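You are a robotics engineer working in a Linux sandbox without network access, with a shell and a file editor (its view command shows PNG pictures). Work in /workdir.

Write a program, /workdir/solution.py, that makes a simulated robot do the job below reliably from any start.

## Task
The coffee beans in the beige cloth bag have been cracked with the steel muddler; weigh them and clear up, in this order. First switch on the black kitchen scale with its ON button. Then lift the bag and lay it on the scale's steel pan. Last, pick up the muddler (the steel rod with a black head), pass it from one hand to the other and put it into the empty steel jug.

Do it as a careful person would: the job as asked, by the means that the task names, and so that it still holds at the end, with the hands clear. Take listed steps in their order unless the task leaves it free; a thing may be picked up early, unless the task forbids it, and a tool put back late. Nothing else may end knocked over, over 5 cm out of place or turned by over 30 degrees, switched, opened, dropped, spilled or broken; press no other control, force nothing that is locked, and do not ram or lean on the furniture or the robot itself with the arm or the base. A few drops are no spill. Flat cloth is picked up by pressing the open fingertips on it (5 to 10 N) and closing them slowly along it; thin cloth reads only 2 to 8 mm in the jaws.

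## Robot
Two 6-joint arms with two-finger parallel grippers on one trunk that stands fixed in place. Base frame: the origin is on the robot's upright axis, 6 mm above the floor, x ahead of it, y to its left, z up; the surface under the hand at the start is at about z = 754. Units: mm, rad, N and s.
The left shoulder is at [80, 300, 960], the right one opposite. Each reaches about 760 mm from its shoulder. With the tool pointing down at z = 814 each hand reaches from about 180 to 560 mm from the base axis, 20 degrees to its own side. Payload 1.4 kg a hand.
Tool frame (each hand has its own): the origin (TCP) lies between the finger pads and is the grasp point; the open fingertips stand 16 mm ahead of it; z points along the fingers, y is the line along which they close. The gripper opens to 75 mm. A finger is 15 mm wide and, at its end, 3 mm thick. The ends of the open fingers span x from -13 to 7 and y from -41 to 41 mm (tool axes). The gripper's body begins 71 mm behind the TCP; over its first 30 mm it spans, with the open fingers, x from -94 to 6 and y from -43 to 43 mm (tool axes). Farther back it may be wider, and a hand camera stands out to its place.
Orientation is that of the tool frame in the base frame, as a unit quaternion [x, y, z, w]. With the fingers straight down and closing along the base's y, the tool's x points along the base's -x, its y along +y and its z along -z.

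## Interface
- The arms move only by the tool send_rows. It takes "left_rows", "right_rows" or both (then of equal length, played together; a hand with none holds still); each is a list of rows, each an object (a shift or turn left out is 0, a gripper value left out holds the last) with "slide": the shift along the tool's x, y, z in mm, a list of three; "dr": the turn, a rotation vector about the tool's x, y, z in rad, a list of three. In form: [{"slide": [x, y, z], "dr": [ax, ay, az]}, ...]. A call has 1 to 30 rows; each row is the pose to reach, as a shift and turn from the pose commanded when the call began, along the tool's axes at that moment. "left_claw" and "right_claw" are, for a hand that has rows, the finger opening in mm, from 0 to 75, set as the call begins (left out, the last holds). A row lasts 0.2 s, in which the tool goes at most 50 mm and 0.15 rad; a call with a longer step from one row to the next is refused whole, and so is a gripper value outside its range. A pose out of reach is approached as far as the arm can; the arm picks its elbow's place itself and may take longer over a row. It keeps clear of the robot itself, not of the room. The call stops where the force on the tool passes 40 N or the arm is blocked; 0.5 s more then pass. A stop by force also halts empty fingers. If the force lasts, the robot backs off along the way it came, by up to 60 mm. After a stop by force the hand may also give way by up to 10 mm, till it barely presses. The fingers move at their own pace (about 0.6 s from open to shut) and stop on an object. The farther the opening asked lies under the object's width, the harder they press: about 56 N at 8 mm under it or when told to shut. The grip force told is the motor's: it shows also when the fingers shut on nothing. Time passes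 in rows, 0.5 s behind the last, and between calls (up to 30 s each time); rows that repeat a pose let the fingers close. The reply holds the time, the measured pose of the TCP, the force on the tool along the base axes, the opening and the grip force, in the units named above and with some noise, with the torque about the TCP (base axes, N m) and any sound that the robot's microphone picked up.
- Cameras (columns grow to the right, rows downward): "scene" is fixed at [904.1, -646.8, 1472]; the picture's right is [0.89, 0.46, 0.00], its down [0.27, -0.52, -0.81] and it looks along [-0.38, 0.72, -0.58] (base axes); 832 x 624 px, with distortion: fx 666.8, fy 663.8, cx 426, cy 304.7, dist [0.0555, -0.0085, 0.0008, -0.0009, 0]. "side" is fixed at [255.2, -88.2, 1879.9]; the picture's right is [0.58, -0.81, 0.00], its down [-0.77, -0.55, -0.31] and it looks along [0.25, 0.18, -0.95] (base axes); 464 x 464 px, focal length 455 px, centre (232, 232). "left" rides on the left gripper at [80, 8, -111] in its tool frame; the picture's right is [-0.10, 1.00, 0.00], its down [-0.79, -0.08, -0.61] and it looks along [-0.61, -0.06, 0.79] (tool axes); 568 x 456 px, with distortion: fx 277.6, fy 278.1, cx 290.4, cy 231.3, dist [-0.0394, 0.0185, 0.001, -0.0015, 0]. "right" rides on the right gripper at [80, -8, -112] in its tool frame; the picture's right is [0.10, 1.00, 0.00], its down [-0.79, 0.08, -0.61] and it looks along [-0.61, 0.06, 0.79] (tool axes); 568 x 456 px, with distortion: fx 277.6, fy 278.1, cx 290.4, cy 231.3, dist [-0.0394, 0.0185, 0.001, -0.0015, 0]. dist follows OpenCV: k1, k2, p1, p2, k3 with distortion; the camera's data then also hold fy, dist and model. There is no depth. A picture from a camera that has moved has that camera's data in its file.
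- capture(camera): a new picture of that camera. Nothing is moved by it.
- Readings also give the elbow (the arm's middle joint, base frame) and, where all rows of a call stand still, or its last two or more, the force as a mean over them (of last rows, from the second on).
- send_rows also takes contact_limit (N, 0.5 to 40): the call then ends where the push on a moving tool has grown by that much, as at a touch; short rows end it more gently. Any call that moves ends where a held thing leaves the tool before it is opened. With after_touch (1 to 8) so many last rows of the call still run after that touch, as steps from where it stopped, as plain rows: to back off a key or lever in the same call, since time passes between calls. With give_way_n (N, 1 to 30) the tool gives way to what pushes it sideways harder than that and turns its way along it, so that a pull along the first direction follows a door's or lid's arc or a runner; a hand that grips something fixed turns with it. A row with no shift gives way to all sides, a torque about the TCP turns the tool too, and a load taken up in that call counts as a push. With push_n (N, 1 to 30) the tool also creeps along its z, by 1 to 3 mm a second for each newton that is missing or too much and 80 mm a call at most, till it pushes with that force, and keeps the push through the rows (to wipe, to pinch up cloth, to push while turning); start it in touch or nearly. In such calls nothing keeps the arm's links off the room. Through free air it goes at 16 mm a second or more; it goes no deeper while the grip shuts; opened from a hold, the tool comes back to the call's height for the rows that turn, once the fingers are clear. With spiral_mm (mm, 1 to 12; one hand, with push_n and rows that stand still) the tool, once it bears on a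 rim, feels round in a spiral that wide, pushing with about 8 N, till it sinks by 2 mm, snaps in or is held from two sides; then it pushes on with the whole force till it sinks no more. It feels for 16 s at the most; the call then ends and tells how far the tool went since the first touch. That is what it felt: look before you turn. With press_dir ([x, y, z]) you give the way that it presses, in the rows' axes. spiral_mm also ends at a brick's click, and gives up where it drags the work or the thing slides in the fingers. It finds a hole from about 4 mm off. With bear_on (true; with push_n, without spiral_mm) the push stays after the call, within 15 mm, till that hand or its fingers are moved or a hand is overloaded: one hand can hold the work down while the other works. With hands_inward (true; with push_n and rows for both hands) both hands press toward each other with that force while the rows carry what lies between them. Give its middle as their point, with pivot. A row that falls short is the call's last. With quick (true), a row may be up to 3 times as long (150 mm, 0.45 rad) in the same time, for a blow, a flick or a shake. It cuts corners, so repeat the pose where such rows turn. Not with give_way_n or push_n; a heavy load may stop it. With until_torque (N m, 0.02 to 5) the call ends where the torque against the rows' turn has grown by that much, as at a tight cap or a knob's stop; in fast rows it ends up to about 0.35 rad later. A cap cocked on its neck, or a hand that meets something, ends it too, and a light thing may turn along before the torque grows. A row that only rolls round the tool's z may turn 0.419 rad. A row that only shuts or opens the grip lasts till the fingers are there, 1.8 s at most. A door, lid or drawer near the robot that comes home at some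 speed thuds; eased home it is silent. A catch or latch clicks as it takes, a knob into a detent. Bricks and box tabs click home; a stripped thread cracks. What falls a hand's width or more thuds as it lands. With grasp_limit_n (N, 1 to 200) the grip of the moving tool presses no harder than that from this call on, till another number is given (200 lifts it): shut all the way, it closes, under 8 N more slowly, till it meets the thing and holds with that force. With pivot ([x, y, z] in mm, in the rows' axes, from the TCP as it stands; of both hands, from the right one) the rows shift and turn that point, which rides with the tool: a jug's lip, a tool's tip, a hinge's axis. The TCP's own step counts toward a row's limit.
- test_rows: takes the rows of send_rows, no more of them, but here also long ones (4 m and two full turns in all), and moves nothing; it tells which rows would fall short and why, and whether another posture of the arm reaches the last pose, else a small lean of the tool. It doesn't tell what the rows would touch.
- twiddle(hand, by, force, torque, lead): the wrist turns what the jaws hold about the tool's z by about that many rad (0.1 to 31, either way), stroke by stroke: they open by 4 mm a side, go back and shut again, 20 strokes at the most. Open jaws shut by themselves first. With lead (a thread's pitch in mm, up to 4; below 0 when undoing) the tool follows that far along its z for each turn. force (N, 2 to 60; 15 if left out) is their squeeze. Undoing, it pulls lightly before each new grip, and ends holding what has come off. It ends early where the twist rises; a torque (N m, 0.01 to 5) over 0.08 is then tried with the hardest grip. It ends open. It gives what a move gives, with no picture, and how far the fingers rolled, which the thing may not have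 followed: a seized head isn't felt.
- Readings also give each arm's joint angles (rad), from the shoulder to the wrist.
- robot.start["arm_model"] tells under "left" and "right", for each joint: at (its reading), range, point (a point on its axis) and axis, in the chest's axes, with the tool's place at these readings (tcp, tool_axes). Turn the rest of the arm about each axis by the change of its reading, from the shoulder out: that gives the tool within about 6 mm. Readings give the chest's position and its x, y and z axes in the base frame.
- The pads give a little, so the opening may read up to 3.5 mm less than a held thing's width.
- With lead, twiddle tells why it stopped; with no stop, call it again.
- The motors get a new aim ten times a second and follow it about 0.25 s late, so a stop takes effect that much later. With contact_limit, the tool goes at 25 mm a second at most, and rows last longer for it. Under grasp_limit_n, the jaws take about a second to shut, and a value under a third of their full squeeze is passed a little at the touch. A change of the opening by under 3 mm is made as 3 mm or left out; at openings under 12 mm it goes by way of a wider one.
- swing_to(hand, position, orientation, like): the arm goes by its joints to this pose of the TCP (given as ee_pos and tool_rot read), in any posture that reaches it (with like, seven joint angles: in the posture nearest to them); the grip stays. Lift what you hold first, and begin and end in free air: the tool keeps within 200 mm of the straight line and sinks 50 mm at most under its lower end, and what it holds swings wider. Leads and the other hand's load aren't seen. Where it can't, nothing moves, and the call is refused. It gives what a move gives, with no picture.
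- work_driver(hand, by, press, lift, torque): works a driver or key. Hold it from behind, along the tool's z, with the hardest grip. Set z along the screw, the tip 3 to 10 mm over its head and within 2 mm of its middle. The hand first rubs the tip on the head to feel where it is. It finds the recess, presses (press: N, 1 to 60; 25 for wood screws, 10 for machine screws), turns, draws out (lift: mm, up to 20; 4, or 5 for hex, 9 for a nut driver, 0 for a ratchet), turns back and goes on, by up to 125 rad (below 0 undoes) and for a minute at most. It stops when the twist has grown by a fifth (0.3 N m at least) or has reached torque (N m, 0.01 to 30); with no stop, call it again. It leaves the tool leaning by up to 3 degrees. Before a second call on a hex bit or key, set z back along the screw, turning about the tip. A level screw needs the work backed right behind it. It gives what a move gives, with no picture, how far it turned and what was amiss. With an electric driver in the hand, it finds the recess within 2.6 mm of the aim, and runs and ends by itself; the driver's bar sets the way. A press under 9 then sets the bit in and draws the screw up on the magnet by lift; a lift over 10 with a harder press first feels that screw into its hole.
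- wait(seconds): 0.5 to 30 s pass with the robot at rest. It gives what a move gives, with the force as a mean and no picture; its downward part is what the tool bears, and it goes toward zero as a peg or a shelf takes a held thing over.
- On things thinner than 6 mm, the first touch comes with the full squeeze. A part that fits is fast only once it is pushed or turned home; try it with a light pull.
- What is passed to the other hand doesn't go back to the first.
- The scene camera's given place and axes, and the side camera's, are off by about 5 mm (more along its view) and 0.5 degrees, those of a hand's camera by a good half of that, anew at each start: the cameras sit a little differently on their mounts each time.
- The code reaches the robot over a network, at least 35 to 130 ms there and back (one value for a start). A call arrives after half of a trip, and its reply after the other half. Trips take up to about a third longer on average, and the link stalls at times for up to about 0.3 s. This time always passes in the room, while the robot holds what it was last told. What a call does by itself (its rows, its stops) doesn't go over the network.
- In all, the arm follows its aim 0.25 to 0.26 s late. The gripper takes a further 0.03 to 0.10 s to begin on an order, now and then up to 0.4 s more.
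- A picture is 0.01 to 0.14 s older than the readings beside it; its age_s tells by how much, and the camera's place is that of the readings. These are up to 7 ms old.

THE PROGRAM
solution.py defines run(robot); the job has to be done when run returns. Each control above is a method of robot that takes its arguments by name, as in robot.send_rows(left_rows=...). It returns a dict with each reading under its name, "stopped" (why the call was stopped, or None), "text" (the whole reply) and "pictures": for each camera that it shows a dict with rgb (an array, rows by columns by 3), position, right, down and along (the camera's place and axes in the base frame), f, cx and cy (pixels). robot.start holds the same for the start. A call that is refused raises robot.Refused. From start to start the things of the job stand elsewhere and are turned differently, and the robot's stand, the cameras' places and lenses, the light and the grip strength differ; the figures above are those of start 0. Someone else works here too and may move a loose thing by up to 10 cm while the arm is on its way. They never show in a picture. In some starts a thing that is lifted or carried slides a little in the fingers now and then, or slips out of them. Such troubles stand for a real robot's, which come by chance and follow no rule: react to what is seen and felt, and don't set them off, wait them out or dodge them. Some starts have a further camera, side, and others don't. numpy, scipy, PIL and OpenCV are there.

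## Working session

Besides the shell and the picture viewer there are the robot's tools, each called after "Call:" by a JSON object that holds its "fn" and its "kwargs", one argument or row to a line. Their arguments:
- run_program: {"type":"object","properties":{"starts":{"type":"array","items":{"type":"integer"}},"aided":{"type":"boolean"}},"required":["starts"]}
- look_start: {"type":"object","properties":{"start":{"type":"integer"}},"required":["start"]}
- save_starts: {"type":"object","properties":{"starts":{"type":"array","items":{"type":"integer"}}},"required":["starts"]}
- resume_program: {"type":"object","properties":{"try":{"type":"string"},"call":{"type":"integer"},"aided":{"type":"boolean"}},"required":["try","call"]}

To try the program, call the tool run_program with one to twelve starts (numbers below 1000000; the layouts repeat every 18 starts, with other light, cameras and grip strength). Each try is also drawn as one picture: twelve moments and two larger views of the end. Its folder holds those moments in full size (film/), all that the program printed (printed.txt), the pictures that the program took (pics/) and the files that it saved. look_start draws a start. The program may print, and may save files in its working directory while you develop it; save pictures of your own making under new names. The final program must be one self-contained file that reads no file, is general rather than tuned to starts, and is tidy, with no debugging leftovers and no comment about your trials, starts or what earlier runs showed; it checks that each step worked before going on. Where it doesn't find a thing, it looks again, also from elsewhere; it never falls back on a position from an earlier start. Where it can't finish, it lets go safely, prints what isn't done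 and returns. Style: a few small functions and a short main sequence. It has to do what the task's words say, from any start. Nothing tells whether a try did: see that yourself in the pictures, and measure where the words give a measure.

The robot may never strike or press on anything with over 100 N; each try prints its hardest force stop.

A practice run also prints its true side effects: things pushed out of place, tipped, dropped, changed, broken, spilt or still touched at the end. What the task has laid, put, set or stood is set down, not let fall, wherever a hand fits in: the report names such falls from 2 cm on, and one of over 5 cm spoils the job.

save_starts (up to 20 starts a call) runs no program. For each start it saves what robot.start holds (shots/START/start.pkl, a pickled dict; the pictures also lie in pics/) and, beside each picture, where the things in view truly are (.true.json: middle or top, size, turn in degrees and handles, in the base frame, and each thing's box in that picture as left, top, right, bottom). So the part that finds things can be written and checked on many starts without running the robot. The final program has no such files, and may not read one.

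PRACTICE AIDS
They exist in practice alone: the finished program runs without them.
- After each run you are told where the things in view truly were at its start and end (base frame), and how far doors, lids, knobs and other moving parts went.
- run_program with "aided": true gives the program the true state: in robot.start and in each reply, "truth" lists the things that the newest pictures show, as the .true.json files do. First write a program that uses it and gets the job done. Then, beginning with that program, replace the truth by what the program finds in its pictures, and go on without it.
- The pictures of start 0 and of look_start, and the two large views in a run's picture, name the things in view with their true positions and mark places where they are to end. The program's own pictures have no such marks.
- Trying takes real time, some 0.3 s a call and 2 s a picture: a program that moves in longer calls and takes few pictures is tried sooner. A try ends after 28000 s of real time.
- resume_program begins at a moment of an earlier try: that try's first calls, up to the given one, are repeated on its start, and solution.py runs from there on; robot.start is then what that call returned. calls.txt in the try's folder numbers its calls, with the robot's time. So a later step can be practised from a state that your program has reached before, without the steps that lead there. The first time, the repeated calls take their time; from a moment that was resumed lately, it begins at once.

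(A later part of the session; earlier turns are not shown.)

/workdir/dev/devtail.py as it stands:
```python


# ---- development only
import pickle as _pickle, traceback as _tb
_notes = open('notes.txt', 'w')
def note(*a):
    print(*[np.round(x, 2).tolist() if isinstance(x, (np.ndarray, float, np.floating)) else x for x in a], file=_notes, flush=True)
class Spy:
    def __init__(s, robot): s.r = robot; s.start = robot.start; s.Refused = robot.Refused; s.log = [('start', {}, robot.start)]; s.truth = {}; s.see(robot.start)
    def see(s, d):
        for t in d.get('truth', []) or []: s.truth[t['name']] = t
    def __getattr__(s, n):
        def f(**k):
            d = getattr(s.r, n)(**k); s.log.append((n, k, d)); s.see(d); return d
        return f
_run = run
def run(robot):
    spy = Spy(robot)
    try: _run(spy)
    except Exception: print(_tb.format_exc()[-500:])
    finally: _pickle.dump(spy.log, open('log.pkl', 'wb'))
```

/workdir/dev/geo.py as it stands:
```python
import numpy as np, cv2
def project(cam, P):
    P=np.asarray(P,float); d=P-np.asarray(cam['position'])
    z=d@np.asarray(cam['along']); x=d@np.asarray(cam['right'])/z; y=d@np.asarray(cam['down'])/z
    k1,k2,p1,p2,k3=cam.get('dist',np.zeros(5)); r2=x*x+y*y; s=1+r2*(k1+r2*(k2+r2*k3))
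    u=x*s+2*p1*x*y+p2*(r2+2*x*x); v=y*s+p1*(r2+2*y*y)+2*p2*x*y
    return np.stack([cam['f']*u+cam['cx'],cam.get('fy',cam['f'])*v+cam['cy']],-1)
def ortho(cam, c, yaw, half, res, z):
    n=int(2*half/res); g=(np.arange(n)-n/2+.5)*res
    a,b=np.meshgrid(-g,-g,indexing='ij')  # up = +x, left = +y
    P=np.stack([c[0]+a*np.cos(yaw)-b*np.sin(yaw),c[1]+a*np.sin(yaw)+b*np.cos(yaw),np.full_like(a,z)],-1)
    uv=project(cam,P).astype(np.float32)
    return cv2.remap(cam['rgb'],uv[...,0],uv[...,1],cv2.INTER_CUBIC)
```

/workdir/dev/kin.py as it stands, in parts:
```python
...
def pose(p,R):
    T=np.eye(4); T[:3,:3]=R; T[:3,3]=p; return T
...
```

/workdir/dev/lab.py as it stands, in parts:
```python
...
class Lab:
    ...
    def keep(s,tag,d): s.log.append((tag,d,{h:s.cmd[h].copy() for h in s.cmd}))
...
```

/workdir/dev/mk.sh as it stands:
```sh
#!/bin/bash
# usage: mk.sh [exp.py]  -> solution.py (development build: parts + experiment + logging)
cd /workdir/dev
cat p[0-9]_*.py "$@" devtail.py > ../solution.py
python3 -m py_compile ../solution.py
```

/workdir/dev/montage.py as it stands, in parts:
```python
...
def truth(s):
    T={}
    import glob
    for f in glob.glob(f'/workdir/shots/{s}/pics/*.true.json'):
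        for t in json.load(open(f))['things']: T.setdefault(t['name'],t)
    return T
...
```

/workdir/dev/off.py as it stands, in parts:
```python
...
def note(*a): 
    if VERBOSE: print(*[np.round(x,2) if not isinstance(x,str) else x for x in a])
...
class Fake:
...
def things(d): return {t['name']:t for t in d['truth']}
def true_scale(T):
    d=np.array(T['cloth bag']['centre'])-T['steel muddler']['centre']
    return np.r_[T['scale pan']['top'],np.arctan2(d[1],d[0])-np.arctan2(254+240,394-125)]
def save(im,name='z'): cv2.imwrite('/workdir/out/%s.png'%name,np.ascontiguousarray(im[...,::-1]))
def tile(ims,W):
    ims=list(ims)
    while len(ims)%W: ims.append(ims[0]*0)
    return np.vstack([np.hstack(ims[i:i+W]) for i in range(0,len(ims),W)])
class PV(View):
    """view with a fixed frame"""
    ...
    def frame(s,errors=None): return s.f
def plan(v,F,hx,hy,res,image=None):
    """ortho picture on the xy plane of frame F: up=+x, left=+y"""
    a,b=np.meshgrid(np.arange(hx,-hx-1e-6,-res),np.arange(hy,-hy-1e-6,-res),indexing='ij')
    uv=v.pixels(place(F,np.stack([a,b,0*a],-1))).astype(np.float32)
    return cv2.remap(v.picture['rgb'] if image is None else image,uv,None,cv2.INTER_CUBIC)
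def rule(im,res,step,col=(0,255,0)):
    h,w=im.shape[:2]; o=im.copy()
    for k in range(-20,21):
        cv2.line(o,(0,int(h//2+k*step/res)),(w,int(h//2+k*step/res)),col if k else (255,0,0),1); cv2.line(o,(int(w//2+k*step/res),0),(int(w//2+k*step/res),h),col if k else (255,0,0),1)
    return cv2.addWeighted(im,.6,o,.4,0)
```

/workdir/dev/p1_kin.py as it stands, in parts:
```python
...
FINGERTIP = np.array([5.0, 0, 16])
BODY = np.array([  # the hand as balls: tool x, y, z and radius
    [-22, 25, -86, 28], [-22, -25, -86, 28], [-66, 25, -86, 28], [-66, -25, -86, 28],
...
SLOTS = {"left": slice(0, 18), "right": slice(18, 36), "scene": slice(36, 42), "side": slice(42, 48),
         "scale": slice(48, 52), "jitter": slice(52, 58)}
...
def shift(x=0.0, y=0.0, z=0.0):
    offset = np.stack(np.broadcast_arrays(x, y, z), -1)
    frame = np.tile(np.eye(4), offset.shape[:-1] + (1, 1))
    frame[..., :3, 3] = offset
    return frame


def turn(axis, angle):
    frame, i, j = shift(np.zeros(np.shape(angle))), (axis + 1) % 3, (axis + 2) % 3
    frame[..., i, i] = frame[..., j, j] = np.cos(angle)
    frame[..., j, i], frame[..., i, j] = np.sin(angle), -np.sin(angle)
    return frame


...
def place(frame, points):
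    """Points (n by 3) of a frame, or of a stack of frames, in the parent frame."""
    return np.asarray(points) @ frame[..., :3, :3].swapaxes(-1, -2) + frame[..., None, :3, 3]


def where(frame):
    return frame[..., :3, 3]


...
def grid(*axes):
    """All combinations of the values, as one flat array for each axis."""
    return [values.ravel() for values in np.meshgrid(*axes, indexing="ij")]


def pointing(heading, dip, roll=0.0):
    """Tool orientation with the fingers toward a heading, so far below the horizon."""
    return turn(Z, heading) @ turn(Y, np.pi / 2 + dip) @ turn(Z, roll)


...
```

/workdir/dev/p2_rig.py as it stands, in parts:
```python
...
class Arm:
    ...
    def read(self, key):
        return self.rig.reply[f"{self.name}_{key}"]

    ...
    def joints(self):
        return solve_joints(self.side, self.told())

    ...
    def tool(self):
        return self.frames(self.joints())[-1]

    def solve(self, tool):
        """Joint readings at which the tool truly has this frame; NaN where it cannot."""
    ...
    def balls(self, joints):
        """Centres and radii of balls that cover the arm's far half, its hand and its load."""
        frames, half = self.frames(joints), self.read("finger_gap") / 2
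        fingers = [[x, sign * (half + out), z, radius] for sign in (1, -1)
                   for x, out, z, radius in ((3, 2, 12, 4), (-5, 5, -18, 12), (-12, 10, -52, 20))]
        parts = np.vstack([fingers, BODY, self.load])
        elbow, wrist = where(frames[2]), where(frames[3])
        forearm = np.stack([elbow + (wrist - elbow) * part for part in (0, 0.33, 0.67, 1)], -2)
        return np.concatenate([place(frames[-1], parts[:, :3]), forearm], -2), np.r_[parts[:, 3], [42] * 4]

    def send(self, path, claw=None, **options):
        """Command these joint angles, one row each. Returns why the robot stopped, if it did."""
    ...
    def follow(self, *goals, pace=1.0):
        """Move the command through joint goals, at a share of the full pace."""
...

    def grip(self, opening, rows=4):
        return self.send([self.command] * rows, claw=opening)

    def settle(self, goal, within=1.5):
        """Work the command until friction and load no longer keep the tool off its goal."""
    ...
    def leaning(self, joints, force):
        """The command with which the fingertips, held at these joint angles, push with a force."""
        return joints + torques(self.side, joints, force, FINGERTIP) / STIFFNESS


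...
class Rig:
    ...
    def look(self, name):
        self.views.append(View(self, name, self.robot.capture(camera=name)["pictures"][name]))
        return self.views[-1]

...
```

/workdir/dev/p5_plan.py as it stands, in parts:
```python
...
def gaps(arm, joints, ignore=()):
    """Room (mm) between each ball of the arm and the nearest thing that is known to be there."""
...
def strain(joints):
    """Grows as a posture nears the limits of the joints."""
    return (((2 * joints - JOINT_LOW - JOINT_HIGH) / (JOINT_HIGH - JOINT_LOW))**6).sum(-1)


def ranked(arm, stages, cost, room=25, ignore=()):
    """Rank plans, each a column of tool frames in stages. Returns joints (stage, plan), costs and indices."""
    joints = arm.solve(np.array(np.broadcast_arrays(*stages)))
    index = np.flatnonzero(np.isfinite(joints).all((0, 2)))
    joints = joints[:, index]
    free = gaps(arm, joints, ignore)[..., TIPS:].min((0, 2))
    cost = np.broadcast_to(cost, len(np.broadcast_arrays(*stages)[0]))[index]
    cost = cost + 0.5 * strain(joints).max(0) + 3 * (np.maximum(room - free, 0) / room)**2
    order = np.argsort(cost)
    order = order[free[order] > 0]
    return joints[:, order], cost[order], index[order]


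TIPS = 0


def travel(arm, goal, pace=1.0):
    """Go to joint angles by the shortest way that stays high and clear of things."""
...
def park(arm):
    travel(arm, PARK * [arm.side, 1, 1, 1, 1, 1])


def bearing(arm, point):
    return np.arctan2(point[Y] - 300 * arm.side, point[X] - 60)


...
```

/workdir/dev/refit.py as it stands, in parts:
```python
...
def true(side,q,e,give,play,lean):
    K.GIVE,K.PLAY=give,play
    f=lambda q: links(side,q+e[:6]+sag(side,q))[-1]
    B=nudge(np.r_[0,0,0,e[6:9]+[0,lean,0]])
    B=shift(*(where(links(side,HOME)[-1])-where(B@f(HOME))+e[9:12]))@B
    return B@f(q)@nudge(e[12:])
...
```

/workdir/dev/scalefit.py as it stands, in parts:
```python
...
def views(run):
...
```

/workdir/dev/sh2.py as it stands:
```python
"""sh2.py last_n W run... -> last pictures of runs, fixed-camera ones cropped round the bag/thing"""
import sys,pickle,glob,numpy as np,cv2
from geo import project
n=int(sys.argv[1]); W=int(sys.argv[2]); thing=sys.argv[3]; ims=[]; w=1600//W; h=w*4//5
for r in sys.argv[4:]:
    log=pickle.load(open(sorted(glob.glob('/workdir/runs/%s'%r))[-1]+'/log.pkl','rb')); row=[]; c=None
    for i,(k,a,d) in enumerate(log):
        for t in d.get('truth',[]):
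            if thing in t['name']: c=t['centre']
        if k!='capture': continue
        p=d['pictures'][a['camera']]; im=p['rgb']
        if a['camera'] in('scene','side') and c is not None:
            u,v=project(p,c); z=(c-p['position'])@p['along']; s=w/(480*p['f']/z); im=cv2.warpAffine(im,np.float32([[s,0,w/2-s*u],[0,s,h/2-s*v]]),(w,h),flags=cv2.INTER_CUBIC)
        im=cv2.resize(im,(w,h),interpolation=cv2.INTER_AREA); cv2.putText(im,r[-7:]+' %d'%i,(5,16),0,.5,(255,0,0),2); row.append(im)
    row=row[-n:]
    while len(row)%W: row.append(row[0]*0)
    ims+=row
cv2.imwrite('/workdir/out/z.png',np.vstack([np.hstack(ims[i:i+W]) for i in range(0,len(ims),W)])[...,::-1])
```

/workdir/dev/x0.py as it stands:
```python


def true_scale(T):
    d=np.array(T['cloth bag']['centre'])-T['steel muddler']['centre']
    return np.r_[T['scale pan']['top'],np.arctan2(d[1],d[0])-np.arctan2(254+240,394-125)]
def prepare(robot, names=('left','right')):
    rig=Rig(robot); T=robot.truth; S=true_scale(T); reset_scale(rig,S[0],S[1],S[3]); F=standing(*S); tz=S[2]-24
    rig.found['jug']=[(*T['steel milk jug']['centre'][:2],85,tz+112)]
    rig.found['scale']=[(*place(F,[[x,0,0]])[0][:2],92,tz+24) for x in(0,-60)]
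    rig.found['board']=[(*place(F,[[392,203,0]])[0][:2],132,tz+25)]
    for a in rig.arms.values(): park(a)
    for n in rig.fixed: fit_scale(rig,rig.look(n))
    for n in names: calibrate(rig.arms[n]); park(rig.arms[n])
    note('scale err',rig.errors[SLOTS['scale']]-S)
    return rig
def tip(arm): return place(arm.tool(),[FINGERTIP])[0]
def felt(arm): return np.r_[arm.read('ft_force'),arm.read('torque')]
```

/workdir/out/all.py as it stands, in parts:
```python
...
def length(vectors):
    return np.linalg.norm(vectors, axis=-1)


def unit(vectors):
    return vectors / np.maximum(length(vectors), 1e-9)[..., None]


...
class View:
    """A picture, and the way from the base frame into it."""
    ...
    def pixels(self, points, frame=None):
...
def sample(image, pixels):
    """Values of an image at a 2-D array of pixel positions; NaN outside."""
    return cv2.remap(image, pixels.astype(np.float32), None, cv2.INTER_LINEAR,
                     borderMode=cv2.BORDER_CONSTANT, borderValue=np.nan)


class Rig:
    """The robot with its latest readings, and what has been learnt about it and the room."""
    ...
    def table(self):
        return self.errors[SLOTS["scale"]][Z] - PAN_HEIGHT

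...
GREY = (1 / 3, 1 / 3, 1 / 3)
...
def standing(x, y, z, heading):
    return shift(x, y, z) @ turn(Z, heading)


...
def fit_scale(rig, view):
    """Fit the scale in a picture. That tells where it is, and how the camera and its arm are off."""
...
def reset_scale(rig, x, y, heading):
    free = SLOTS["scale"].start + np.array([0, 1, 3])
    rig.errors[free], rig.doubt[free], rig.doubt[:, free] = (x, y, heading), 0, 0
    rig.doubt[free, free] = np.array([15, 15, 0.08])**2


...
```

```bash
cd /workdir/dev; python3 - <<'E'
s=open('p2_rig.py').read()
s=s.replace('''    def grip(self, opening, rows=4):
        return self.send([self.command] * rows, claw=opening)''','''    def grip(self, opening):
        self.send([self.command], claw=opening)''')
s=s.replace("for x, out, z, radius in ((3, 2, 12, 4), (-5, 5, -18, 12), (-12, 10, -52, 20))]","for x, out, z, radius in FINGER]")
open('p2_rig.py','w').write(s)
s=open('p1_kin.py').read()
s=s.replace("BODY = np.array([","FINGER = ((0, 2, 9, 6), (-8, 4, -12, 12), (-15, 8, -42, 19), (-48, 8, -48, 17))  # balls: x, outward, z, radius\nBODY = np.array([")
open('p1_kin.py','w').write(s)
s=open('p5_plan.py').read()
s=s.replace('''def ranked(arm, stages, cost, room=25, ignore=()):''','''def ranked(arm, stages, cost, room=25, ignore=(), touching=False):''').replace("[..., TIPS:].min((0, 2))","[..., 4 * touching:].min((0, 2))").replace("TIPS = 0\n\n\n","")
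open('p5_plan.py','w').write(s)
s=open('p2_rig.py').read()
s=s.replace('''for sign in (1, -1)
                   for x, out, z, radius in FINGER]''','''for x, out, z, radius in FINGER for sign in (1, -1)]''')
open('p2_rig.py','w').write(s)
E
cat > x5.py <<'E'
ROD=210
def rod_balls(G): return np.c_[place(G,[[s,0,0] for s in(13,60,105,150,197)]),[13]*5]
def true_rod(rig,tag,R=None):
    t=rig.robot.truth['steel muddler']; note(tag,'truth',t['centre'],t['tilt'],t['yaw'],'believed',None if R is None else place(R,[[105,0,0]])[0],None if R is None else np.degrees(np.arccos(abs(R[2,0]))),[a.read('finger_gap') for a in rig.arms.values()])
def run(robot):
    rig=prepare(robot); giver,taker=rig.arms['right'],rig.arms['left']; T=robot.truth; out=[]
    def snap(n,tag):
        v=rig.look(n); out.append((tag,n,v.picture,v.frame(),giver.tool(),taker.tool(),dict(robot.truth['steel muddler']))); _pickle.dump(out,open('views.pkl','wb'))
    R=standing(*T['steel muddler']['centre'][:2],rig.table+12.5,rig.errors[SLOTS['scale']][3])@shift(-105)
    s,flip,dip=grid(np.arange(35,81,5.),np.array([0,np.pi]),np.radians(np.arange(40,121,5)))
    tip_x=np.where(dip<np.pi/2,5.5,-6.5)
    tools=R@shift(s,0,-10.5)@pointing(flip,dip)@shift(-tip_x,0,-16)
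    j,c,i=ranked(giver,[shift(z=h)@tools for h in(120,35,0)],((s-72)/25)**2+2*(dip-1.35)**2,room=15,touching=True); i=i[0]; j=j[:,0]; note('pick',s[i],flip[i],np.degrees(dip[i]),c[0])
    travel(giver,j[0]); snap('right','hover'); giver.follow(j[1],pace=.5); giver.settle(j[1]); giver.follow(giver.command+j[2]-j[1],pace=.25); giver.settle(j[2]); snap('right','down')
    giver.grip(0); G=np.linalg.inv(giver.tool())@R; note('G',G[:3],giver.read('finger_gap'),giver.read('grip_force')); G[1,3]=0
    giver.follow(j[1],j[0],pace=.4); giver.load=rod_balls(G); snap('right','lifted'); snap('scene','lifted'); true_rod(rig,'lifted',giver.tool()@G)
    x,y,z,head,dip,roll,spin=grid([340,400,460],[-100,-30,40,110],[130,180,230],np.linspace(-.4,1.8,7),np.linspace(-.2,1.3,6),np.linspace(-1.5,1.5,7),[-np.pi/2,np.pi/2])
    give=shift(x,y,rig.table+z)@pointing(head,dip,roll); rod=give@G
    take=rod@shift(172)@turn(X,spin)@turn(Y,-np.pi/2)@turn(Y,-.26)@shift(z=-3)
    jg=giver.solve(give); ok=np.isfinite(jg).all(1); cost=np.full(len(x),np.inf); cost[ok]=.5*strain(jg[ok])+np.where(gaps(giver,jg[ok],['arm']).min(1)>35,0,np.inf)
    cost+=2*(1-rod[:,2,0])+z/150; keep=np.flatnonzero(np.isfinite(cost))
    jt,c,i=ranked(taker,[take[keep]@shift(z=-b) for b in(90,45,0)],cost[keep],room=35,ignore=['arm']); i=keep[i[0]]; jt=jt[:,0]
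    note('meet',x[i],y[i],z[i],head[i],dip[i],roll[i],spin[i],rod[i,:3,0],c[0],jg[i],jt[2])
    travel(giver,jg[i],pace=.6); giver.settle(jg[i]); taker.grip(65); note('gaps',gaps(taker,jt[2]))
    H=np.linalg.inv(rod[i])@take[i]; take=giver.tool()@G@H; jt=taker.solve(np.array([take@shift(z=-b) for b in(90,45,0)]))
    travel(taker,jt[0]); taker.settle(jt[0]); snap('left','before'); snap('scene','before'); true_rod(rig,'before',giver.tool()@G)
    taker.follow(jt[1],jt[2],pace=.3); taker.settle(jt[2]); snap('left','around'); taker.grip(0); G2=np.linalg.inv(taker.tool())@giver.tool()@G; note('G2',G2[:3]); snap('left','both'); snap('scene','both')
    giver.grip(70); giver.load=giver.load[:0]; taker.load=rod_balls(G2); giver.follow(giver.solve(giver.tool()@shift(z=-60)),pace=.4); snap('left','alone'); snap('scene','alone'); true_rod(rig,'alone',taker.tool()@G2); park(giver)
    t=T['steel milk jug']; a=np.radians(t['yaw']); J=np.array([t['centre'][0],t['centre'][1],rig.table])-19.5*np.array([np.cos(a),np.sin(a),0])*SHIFTJ
    way,lean,spin=grid(np.linspace(-np.pi,np.pi,16,endpoint=False),np.radians([8,14,20]),np.linspace(-np.pi,np.pi,16,endpoint=False))
    def at(out,h): return shift(*J)@turn(Z,way)@shift(out,0,h)@turn(Y,-np.pi/2-lean)@turn(X,spin)@np.linalg.inv(G2)
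    off=55*np.tan(lean)
    j,c,i=ranked(taker,[at(0*off,145),at(0*off,95),at(off,8)],((lean-.26)/.15)**2,room=25,ignore=['jug'],touching=False) if False else (None,)*3
    load=taker.load; taker.load=load[:0]; j,c,i=ranked(taker,[at(0*off,145),at(0*off,95),at(off,8)],((lean-.26)/.15)**2,room=25); taker.load=load; i=i[0]; j=j[:,0]; note('insert',way[i]-bearing(taker,J),np.degrees(lean[i]),spin[i],c[0],j)
    travel(taker,j[0],pace=.6); taker.settle(j[0]); snap('left','over'); snap('scene','over'); true_rod(rig,'over',taker.tool()@G2)
    taker.follow(taker.command+j[1]-j[0],pace=.25); taker.settle(j[1],3); snap('left','mouth'); taker.follow(taker.command+j[2]-j[1],pace=.3); taker.follow(taker.leaning(taker.command,[0,0,-4]),pace=.2); snap('left','bottom'); true_rod(rig,'bottom',taker.tool()@G2); note('head',where(taker.tool()@G2)-J)
    taker.follow(taker.joints(),pace=.3); taker.grip(65); taker.load=load[:0]; taker.follow(taker.solve(taker.tool()@shift(z=-80)),pace=.4); snap('left','free'); park(taker); snap('scene','end'); true_rod(rig,'end')
SHIFTJ=0
E
./mk.sh x0.py x5.py; python3 - <<'E'
import sys; sys.path.insert(0,'/workdir/dev')
from off import *
ims=[]
for s in(8,7):
    o=pickle.load(open('/workdir/runs/009_start%d/views.pkl'%s,'rb')); T=things(pickle.load(open('/workdir/runs/009_start%d/log.pkl'%s,'rb'))[0][2]); t=T['steel milk jug']; print(t)
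    for p,f in o['jug']: ims.append(rule(plan(PV(p,f),standing(*t['centre'][:2],o['F'][2,3]-24+109,np.radians(t['yaw'])),80,80,.4),.4,20))
save(tile(ims,4))
E
```

```text
{'name': 'steel milk jug', 'centre': [78.0, 577.0, 820.0], 'size': [125.0, 86.0, 110.0], 'yaw': -143.0, 'tilt': 0, 'foot_top_z': [765.0, 875.0], 'handles': [[29.0, 540.0, 835.0]]}
{'name': 'steel milk jug', 'centre': [372.0, 179.0, 809.0], 'size': [125.0, 86.0, 110.0], 'yaw': -20.0, 'tilt': 0, 'foot_top_z': [754.0, 864.0], 'handles': [[430.0, 158.0, 824.0]]}
```

View /workdir/out/z.png

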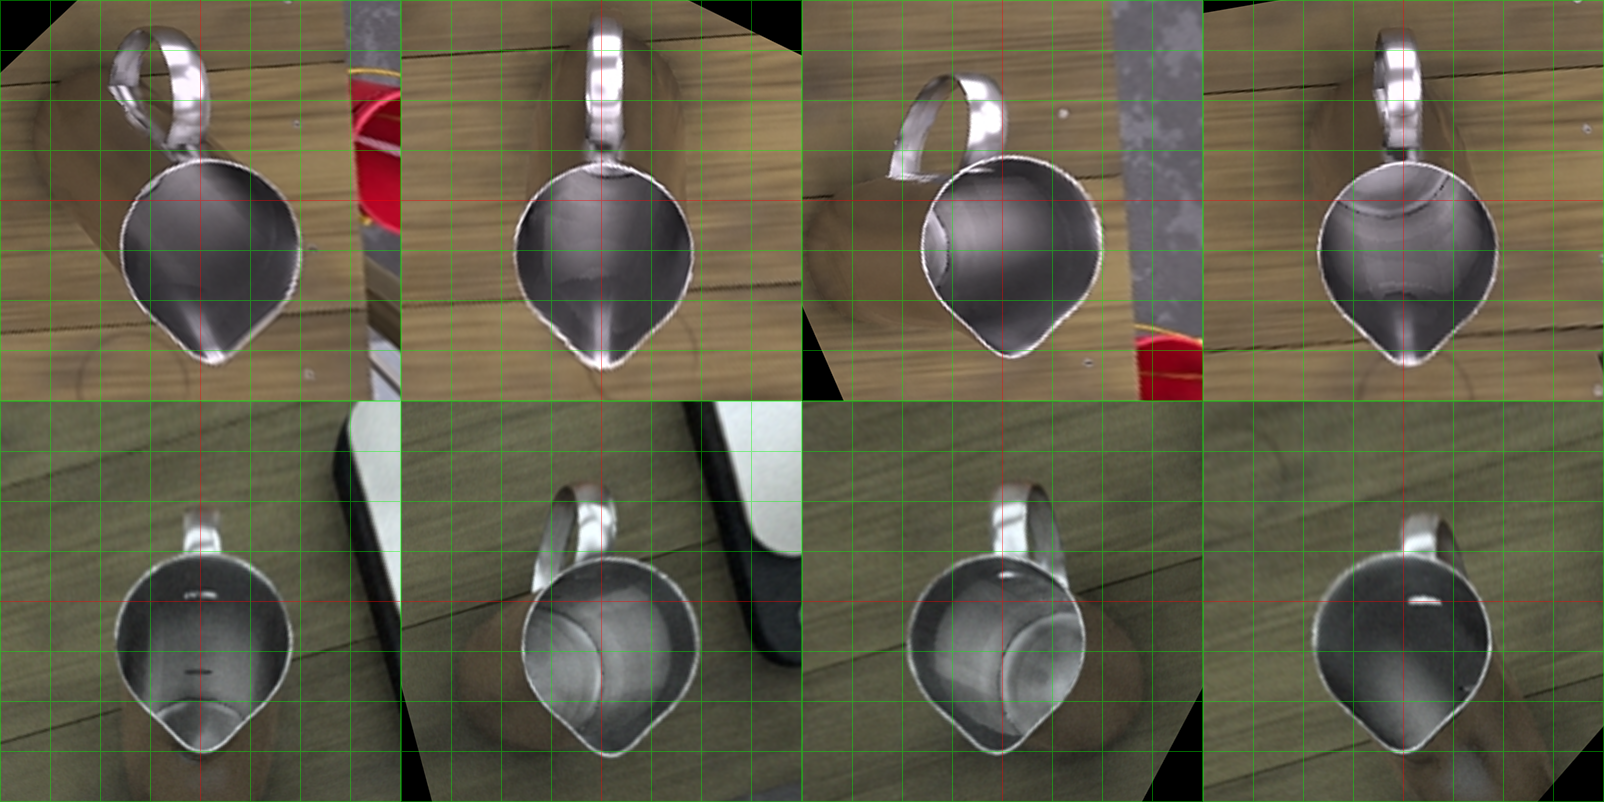

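```bash
cd /workdir/dev; sed -i 's/^SHIFTJ=0/SHIFTJ=1/' x5.py; ./mk.sh x0.py x5.py
```

```text
(no output)
```

Call:
{"fn": "run_program", "kwargs": {
  "starts": [0,16],
  "aided": true
}}

```text
start 0: the program ran to its end; ended at 122 s after 83 calls; force stops 0; side effects: none; picture: runs/013_start0/film.png
truly, at the start (base frame, mm): power button middle [351.0, 51.0, 771.0], slid to -0.0 (shut 0.0, open 1.0); cloth bag middle [816.0, 273.0, 785.0]; scale pan top [460.0, 6.0, 778.0], turned -88.0 degrees; steel muddler middle [563.0, -230.0, 767.0], turned -88.0 degrees; steel milk jug middle [484.0, 242.0, 809.0], turned -28.0 degrees; tare button middle [354.0, -45.0, 771.0], slid to -0.0 (shut 0.0, open 1.0); kitchen scale middle [430.0, 5.0, 766.0], turned -88.0 degrees; grey plastic tub middle [676.0, -499.0, 815.0], turned -88.0 degrees; drawstring middle [740.0, 339.0, 762.0]; dish rack middle [719.0, -562.0, 827.0], turned -88.0 degrees; long steel spoon middle [781.0, -482.0, 822.0], turned -88.0 degrees; steel drain tray middle [721.0, -576.0, 762.0], turned -88.0 degrees
truly, at the end (base frame, mm): power button middle [351.0, 51.0, 771.0], slid to -0.0 (shut 0.0, open 1.0); cloth bag middle [816.0, 273.0, 785.0]; scale pan top [460.0, 6.0, 778.0], turned -88.0 degrees; steel muddler middle [448.0, 263.0, 857.0], turned -57.0 degrees; steel milk jug middle [484.0, 242.0, 809.0], turned -28.0 degrees; tall glass middle [346.0, -738.0, 829.0], turned -88.0 degrees; tare button middle [354.0, -45.0, 771.0], slid to -0.0 (shut 0.0, open 1.0)
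truly, parts that move: power button slides from 0 (shut) to 1 (open) mm: -0 at the start, -0 to -0 on the way, -0 at the end; tare button slides from 0 (shut) to 1 (open) mm: -0 at the start, -0 to -0 on the way, -0 at the end

start 16: the program ran to its end; ended at 98 s after 53 calls; force stops 0; side effects: muddler is still touched; picture: runs/013_start16/film.png
truly, at the start (base frame, mm): power button middle [274.0, -199.0, 783.0], slid to -0.0 (shut 0.0, open 1.0); cloth bag middle [750.0, -396.0, 797.0]; scale pan top [314.0, -310.0, 790.0], turned -136.0 degrees; steel muddler middle [207.0, -545.0, 779.0], turned -136.0 degrees; steel milk jug middle [606.0, -56.0, 821.0], turned -169.0 degrees; kitchen scale middle [293.0, -288.0, 778.0], turned -136.0 degrees; tare button middle [205.0, -265.0, 783.0], slid to -0.0 (shut 0.0, open 1.0); clear plastic cup middle [520.0, -627.0, 816.0], turned -116.0 degrees; drawstring middle [748.0, -296.0, 774.0]; round wooden board middle [725.0, -446.0, 779.0], turned -136.0 degrees
truly, at the end (base frame, mm): power button middle [274.0, -199.0, 783.0], slid to -0.0 (shut 0.0, open 1.0); cloth bag middle [750.0, -396.0, 797.0]; scale pan top [314.0, -310.0, 790.0], turned -136.0 degrees; steel muddler middle [348.0, -8.0, 915.0], turned -83.0 degrees; steel milk jug middle [606.0, -56.0, 821.0], turned -169.0 degrees; kitchen scale middle [293.0, -288.0, 778.0], turned -136.0 degrees; tare button middle [205.0, -265.0, 783.0], slid to -0.0 (shut 0.0, open 1.0); clear plastic cup middle [520.0, -627.0, 816.0], turned -116.0 degrees; filter lid middle [507.0, -747.0, 988.0], turned -136.0 degrees; coffee drip filter middle [507.0, -747.0, 932.0], turned -136.0 degrees
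truly, parts that move: power button slides from 0 (shut) to 1 (open) mm: -0 at the start, -0 to -0 on the way, -0 at the end; tare button slides from 0 (shut) to 1 (open) mm: -0 at the start, -0 to -0 on the way, -0 at the end
~~^^^^^
  File "solution.py", line 552, in run
    load=taker.load; taker.load=load[:0]; j,c,i=ranked(taker,[at(0*off,145),at(0*off,95),at(off,8)],((lean-.26)/.15)**2,room=25); taker.load=load; i=i[0]; j=j[:,0]; note('insert',way[i]-bearing(taker,J),np.degrees(lean[i]),spin[i],c[0],j)
                                                                                                                                                     ~^^^
IndexError: index 0 is out of bounds for axis 0 with size 0
```

```bash
cd /workdir/dev; for s in 0 16; do echo "== $s"; grep -v 'travel\|fit' ../runs/013_start$s/notes.txt | cut -c1-260; done; python3 sh2.py 18 6 'muddler' 013_start0 013_start16
```

```text
== 0
scale err [0.29, 0.78, -0.24, 0.0]
pick 70.0 0.0 70.0 0.06
G [[-0.94, 0.0, -0.35, 69.41], [0.0, 1.0, 0.01, -0.75], [0.35, 0.0, -0.94, -17.75]] 21.4 56.1
lifted truth [554.0, -232.0, 868.0] 92 -80.0 believed [553.93, -231.25, 868.53] 87.46 [75.0, 21.4]
meet 400 -30 130 1.43 0.4 0.0 -1.57 [0.09, 0.68, 0.73] 1.48 [0.42, 0.35, 1.99, -0.11, -0.89, -0.61] [-0.36, 0.34, 1.49, 0.78, 0.65, -0.51]
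gaps [18.82, 13.92, 18.98, 12.56, 14.42, 7.68, 33.0, 28.21, 23.67, 20.83, 45.38, 43.28, 53.07, 86.02, 87.69, 88.0, 146.98, 125.56, 171.3, 144.48]
before truth [407.0, -4.0, 904.0] 42 -82.0 believed [404.35, -1.37, 903.87] 42.89 [65.0, 21.4]
G2 [[-0.26, 0.97, 0.0, 43.7], [0.0, 0.0, -1.0, -0.14], [-0.97, -0.26, -0.0, 167.67]]
alone truth [408.0, -1.0, 901.0] 43 -81.0 believed [405.9, 0.59, 901.75] 42.49 [22.9, 69.8]
insert 0.12 14.0 1.57 0.13 [[-0.15, 0.1, 1.17, 1.36, -0.07, -0.15], [-0.15, 0.06, 1.41, 1.15, -0.07, -0.15], [-0.14, 0.14, 1.68, 0.81, -0.07, -0.14]]
over truth [444.0, 251.0, 996.0] 14 -78.0 believed [441.19, 250.42, 999.45] 13.71 [22.9, 69.8]
bottom truth [460.0, 248.0, 863.0] 14 -78.0 believed [456.27, 249.88, 865.61] 14.05 [22.9, 69.8]
head [14.97, -1.67, 10.0]
end truth [448.0, 263.0, 857.0] 27 -57.0 believed None None [64.3, 69.8]
== 16
scale err [-0.43, -1.47, -1.75, -0.0]
pick 75.0 0.0 80.0 0.05
G [[-0.98, 0.01, -0.18, 76.76], [0.01, 1.0, 0.0, -1.11], [0.18, 0.0, -0.98, -8.4]] 21.3 56.4
lifted truth [206.0, -542.0, 893.0] 91 -130.0 believed [206.38, -541.51, 891.21] 88.49 [75.0, 21.3]
meet 340 -30 130 1.43 0.4 0.0 -1.57 [0.07, 0.54, 0.84] 1.31 [0.5, 0.15, 2.2, -0.17, -0.81, -0.52] [-0.54, 0.2, 1.53, 0.94, 0.39, -0.53]
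gaps [16.6, 17.98, 14.43, 14.46, 12.22, 12.25, 32.05, 32.07, 25.27, 25.28, 46.89, 46.9, 56.33, 89.34, 89.5, 90.83, 158.41, 145.74, 132.68, 155.17]
before truth [347.0, -10.0, 917.0] 33 -83.0 believed [342.72, -9.78, 914.89] 33.05 [65.1, 21.3]
G2 [[-0.25, 0.97, -0.0, 44.52], [-0.0, -0.0, -1.0, 2.19], [-0.97, -0.25, 0.01, 168.69]]
alone truth [348.0, -8.0, 915.0] 33 -83.0 believed [343.58, -8.08, 913.69] 32.6 [22.8, 70.5]
```

View /workdir/out/z.png

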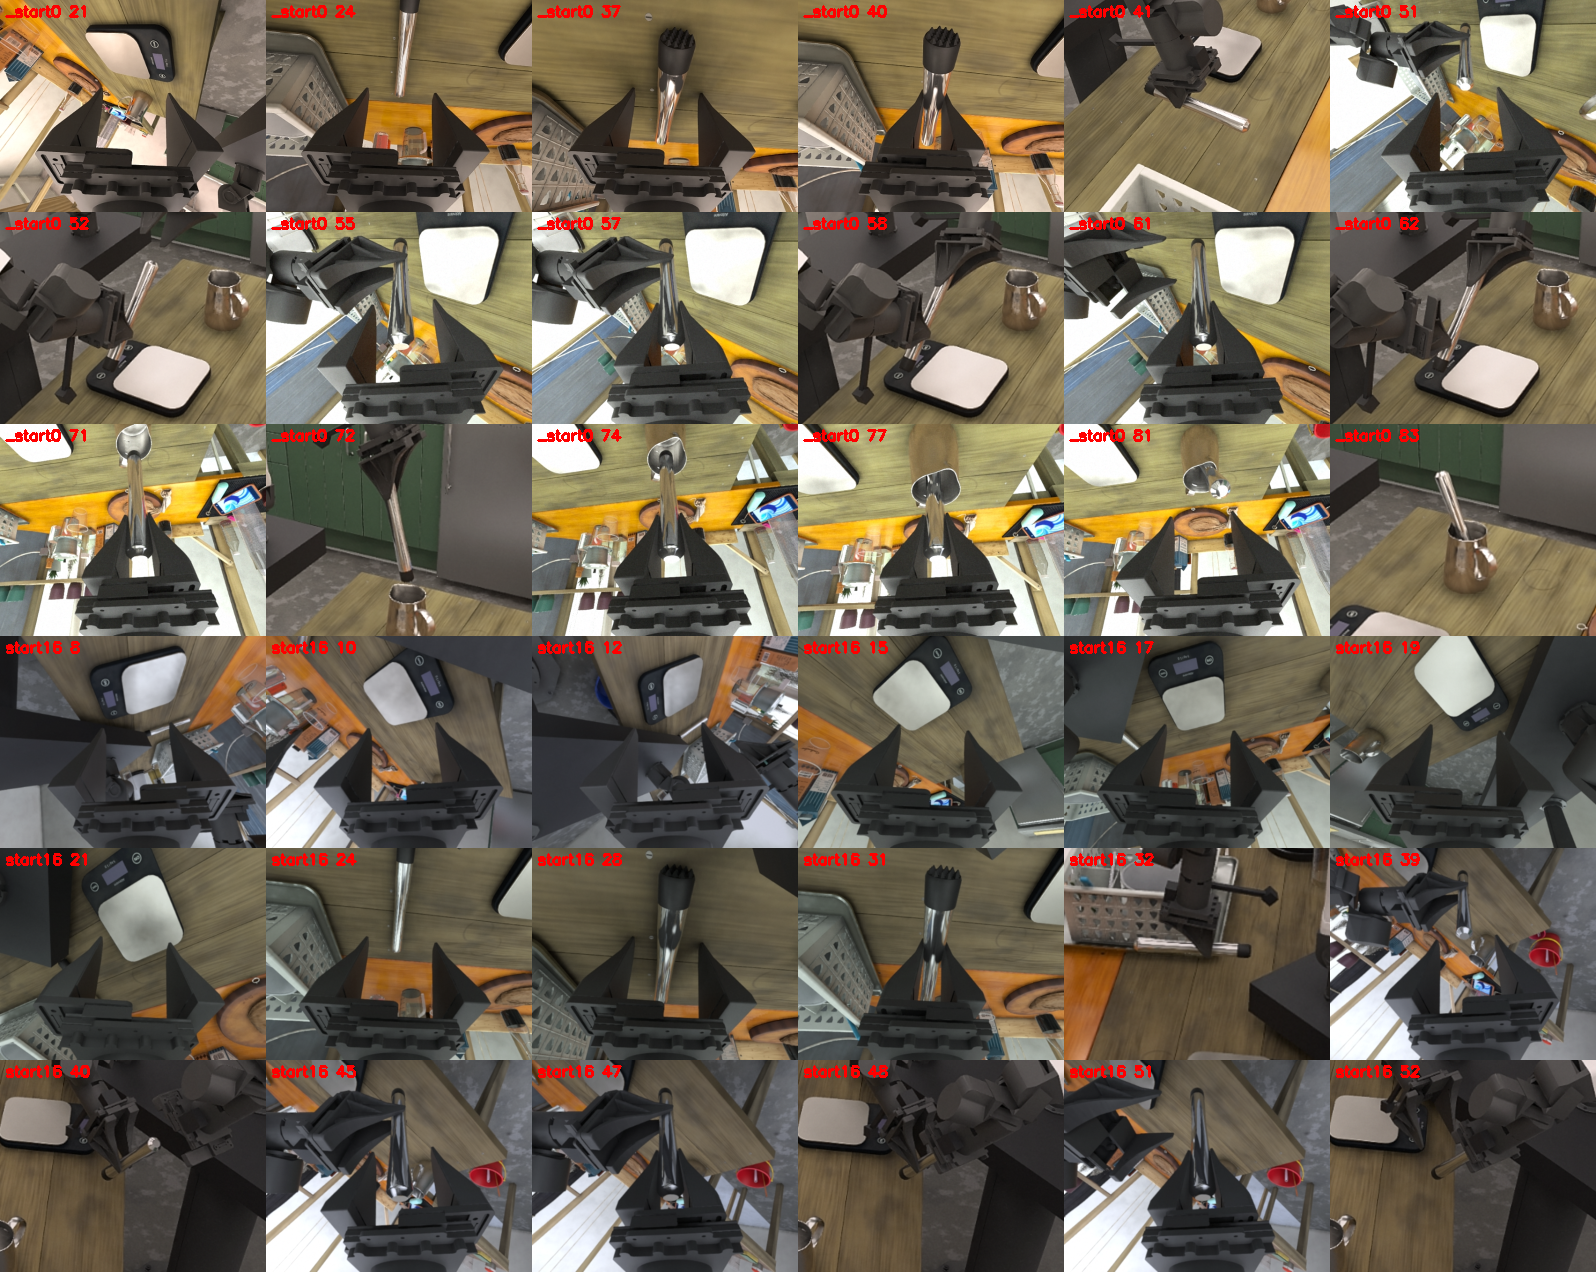

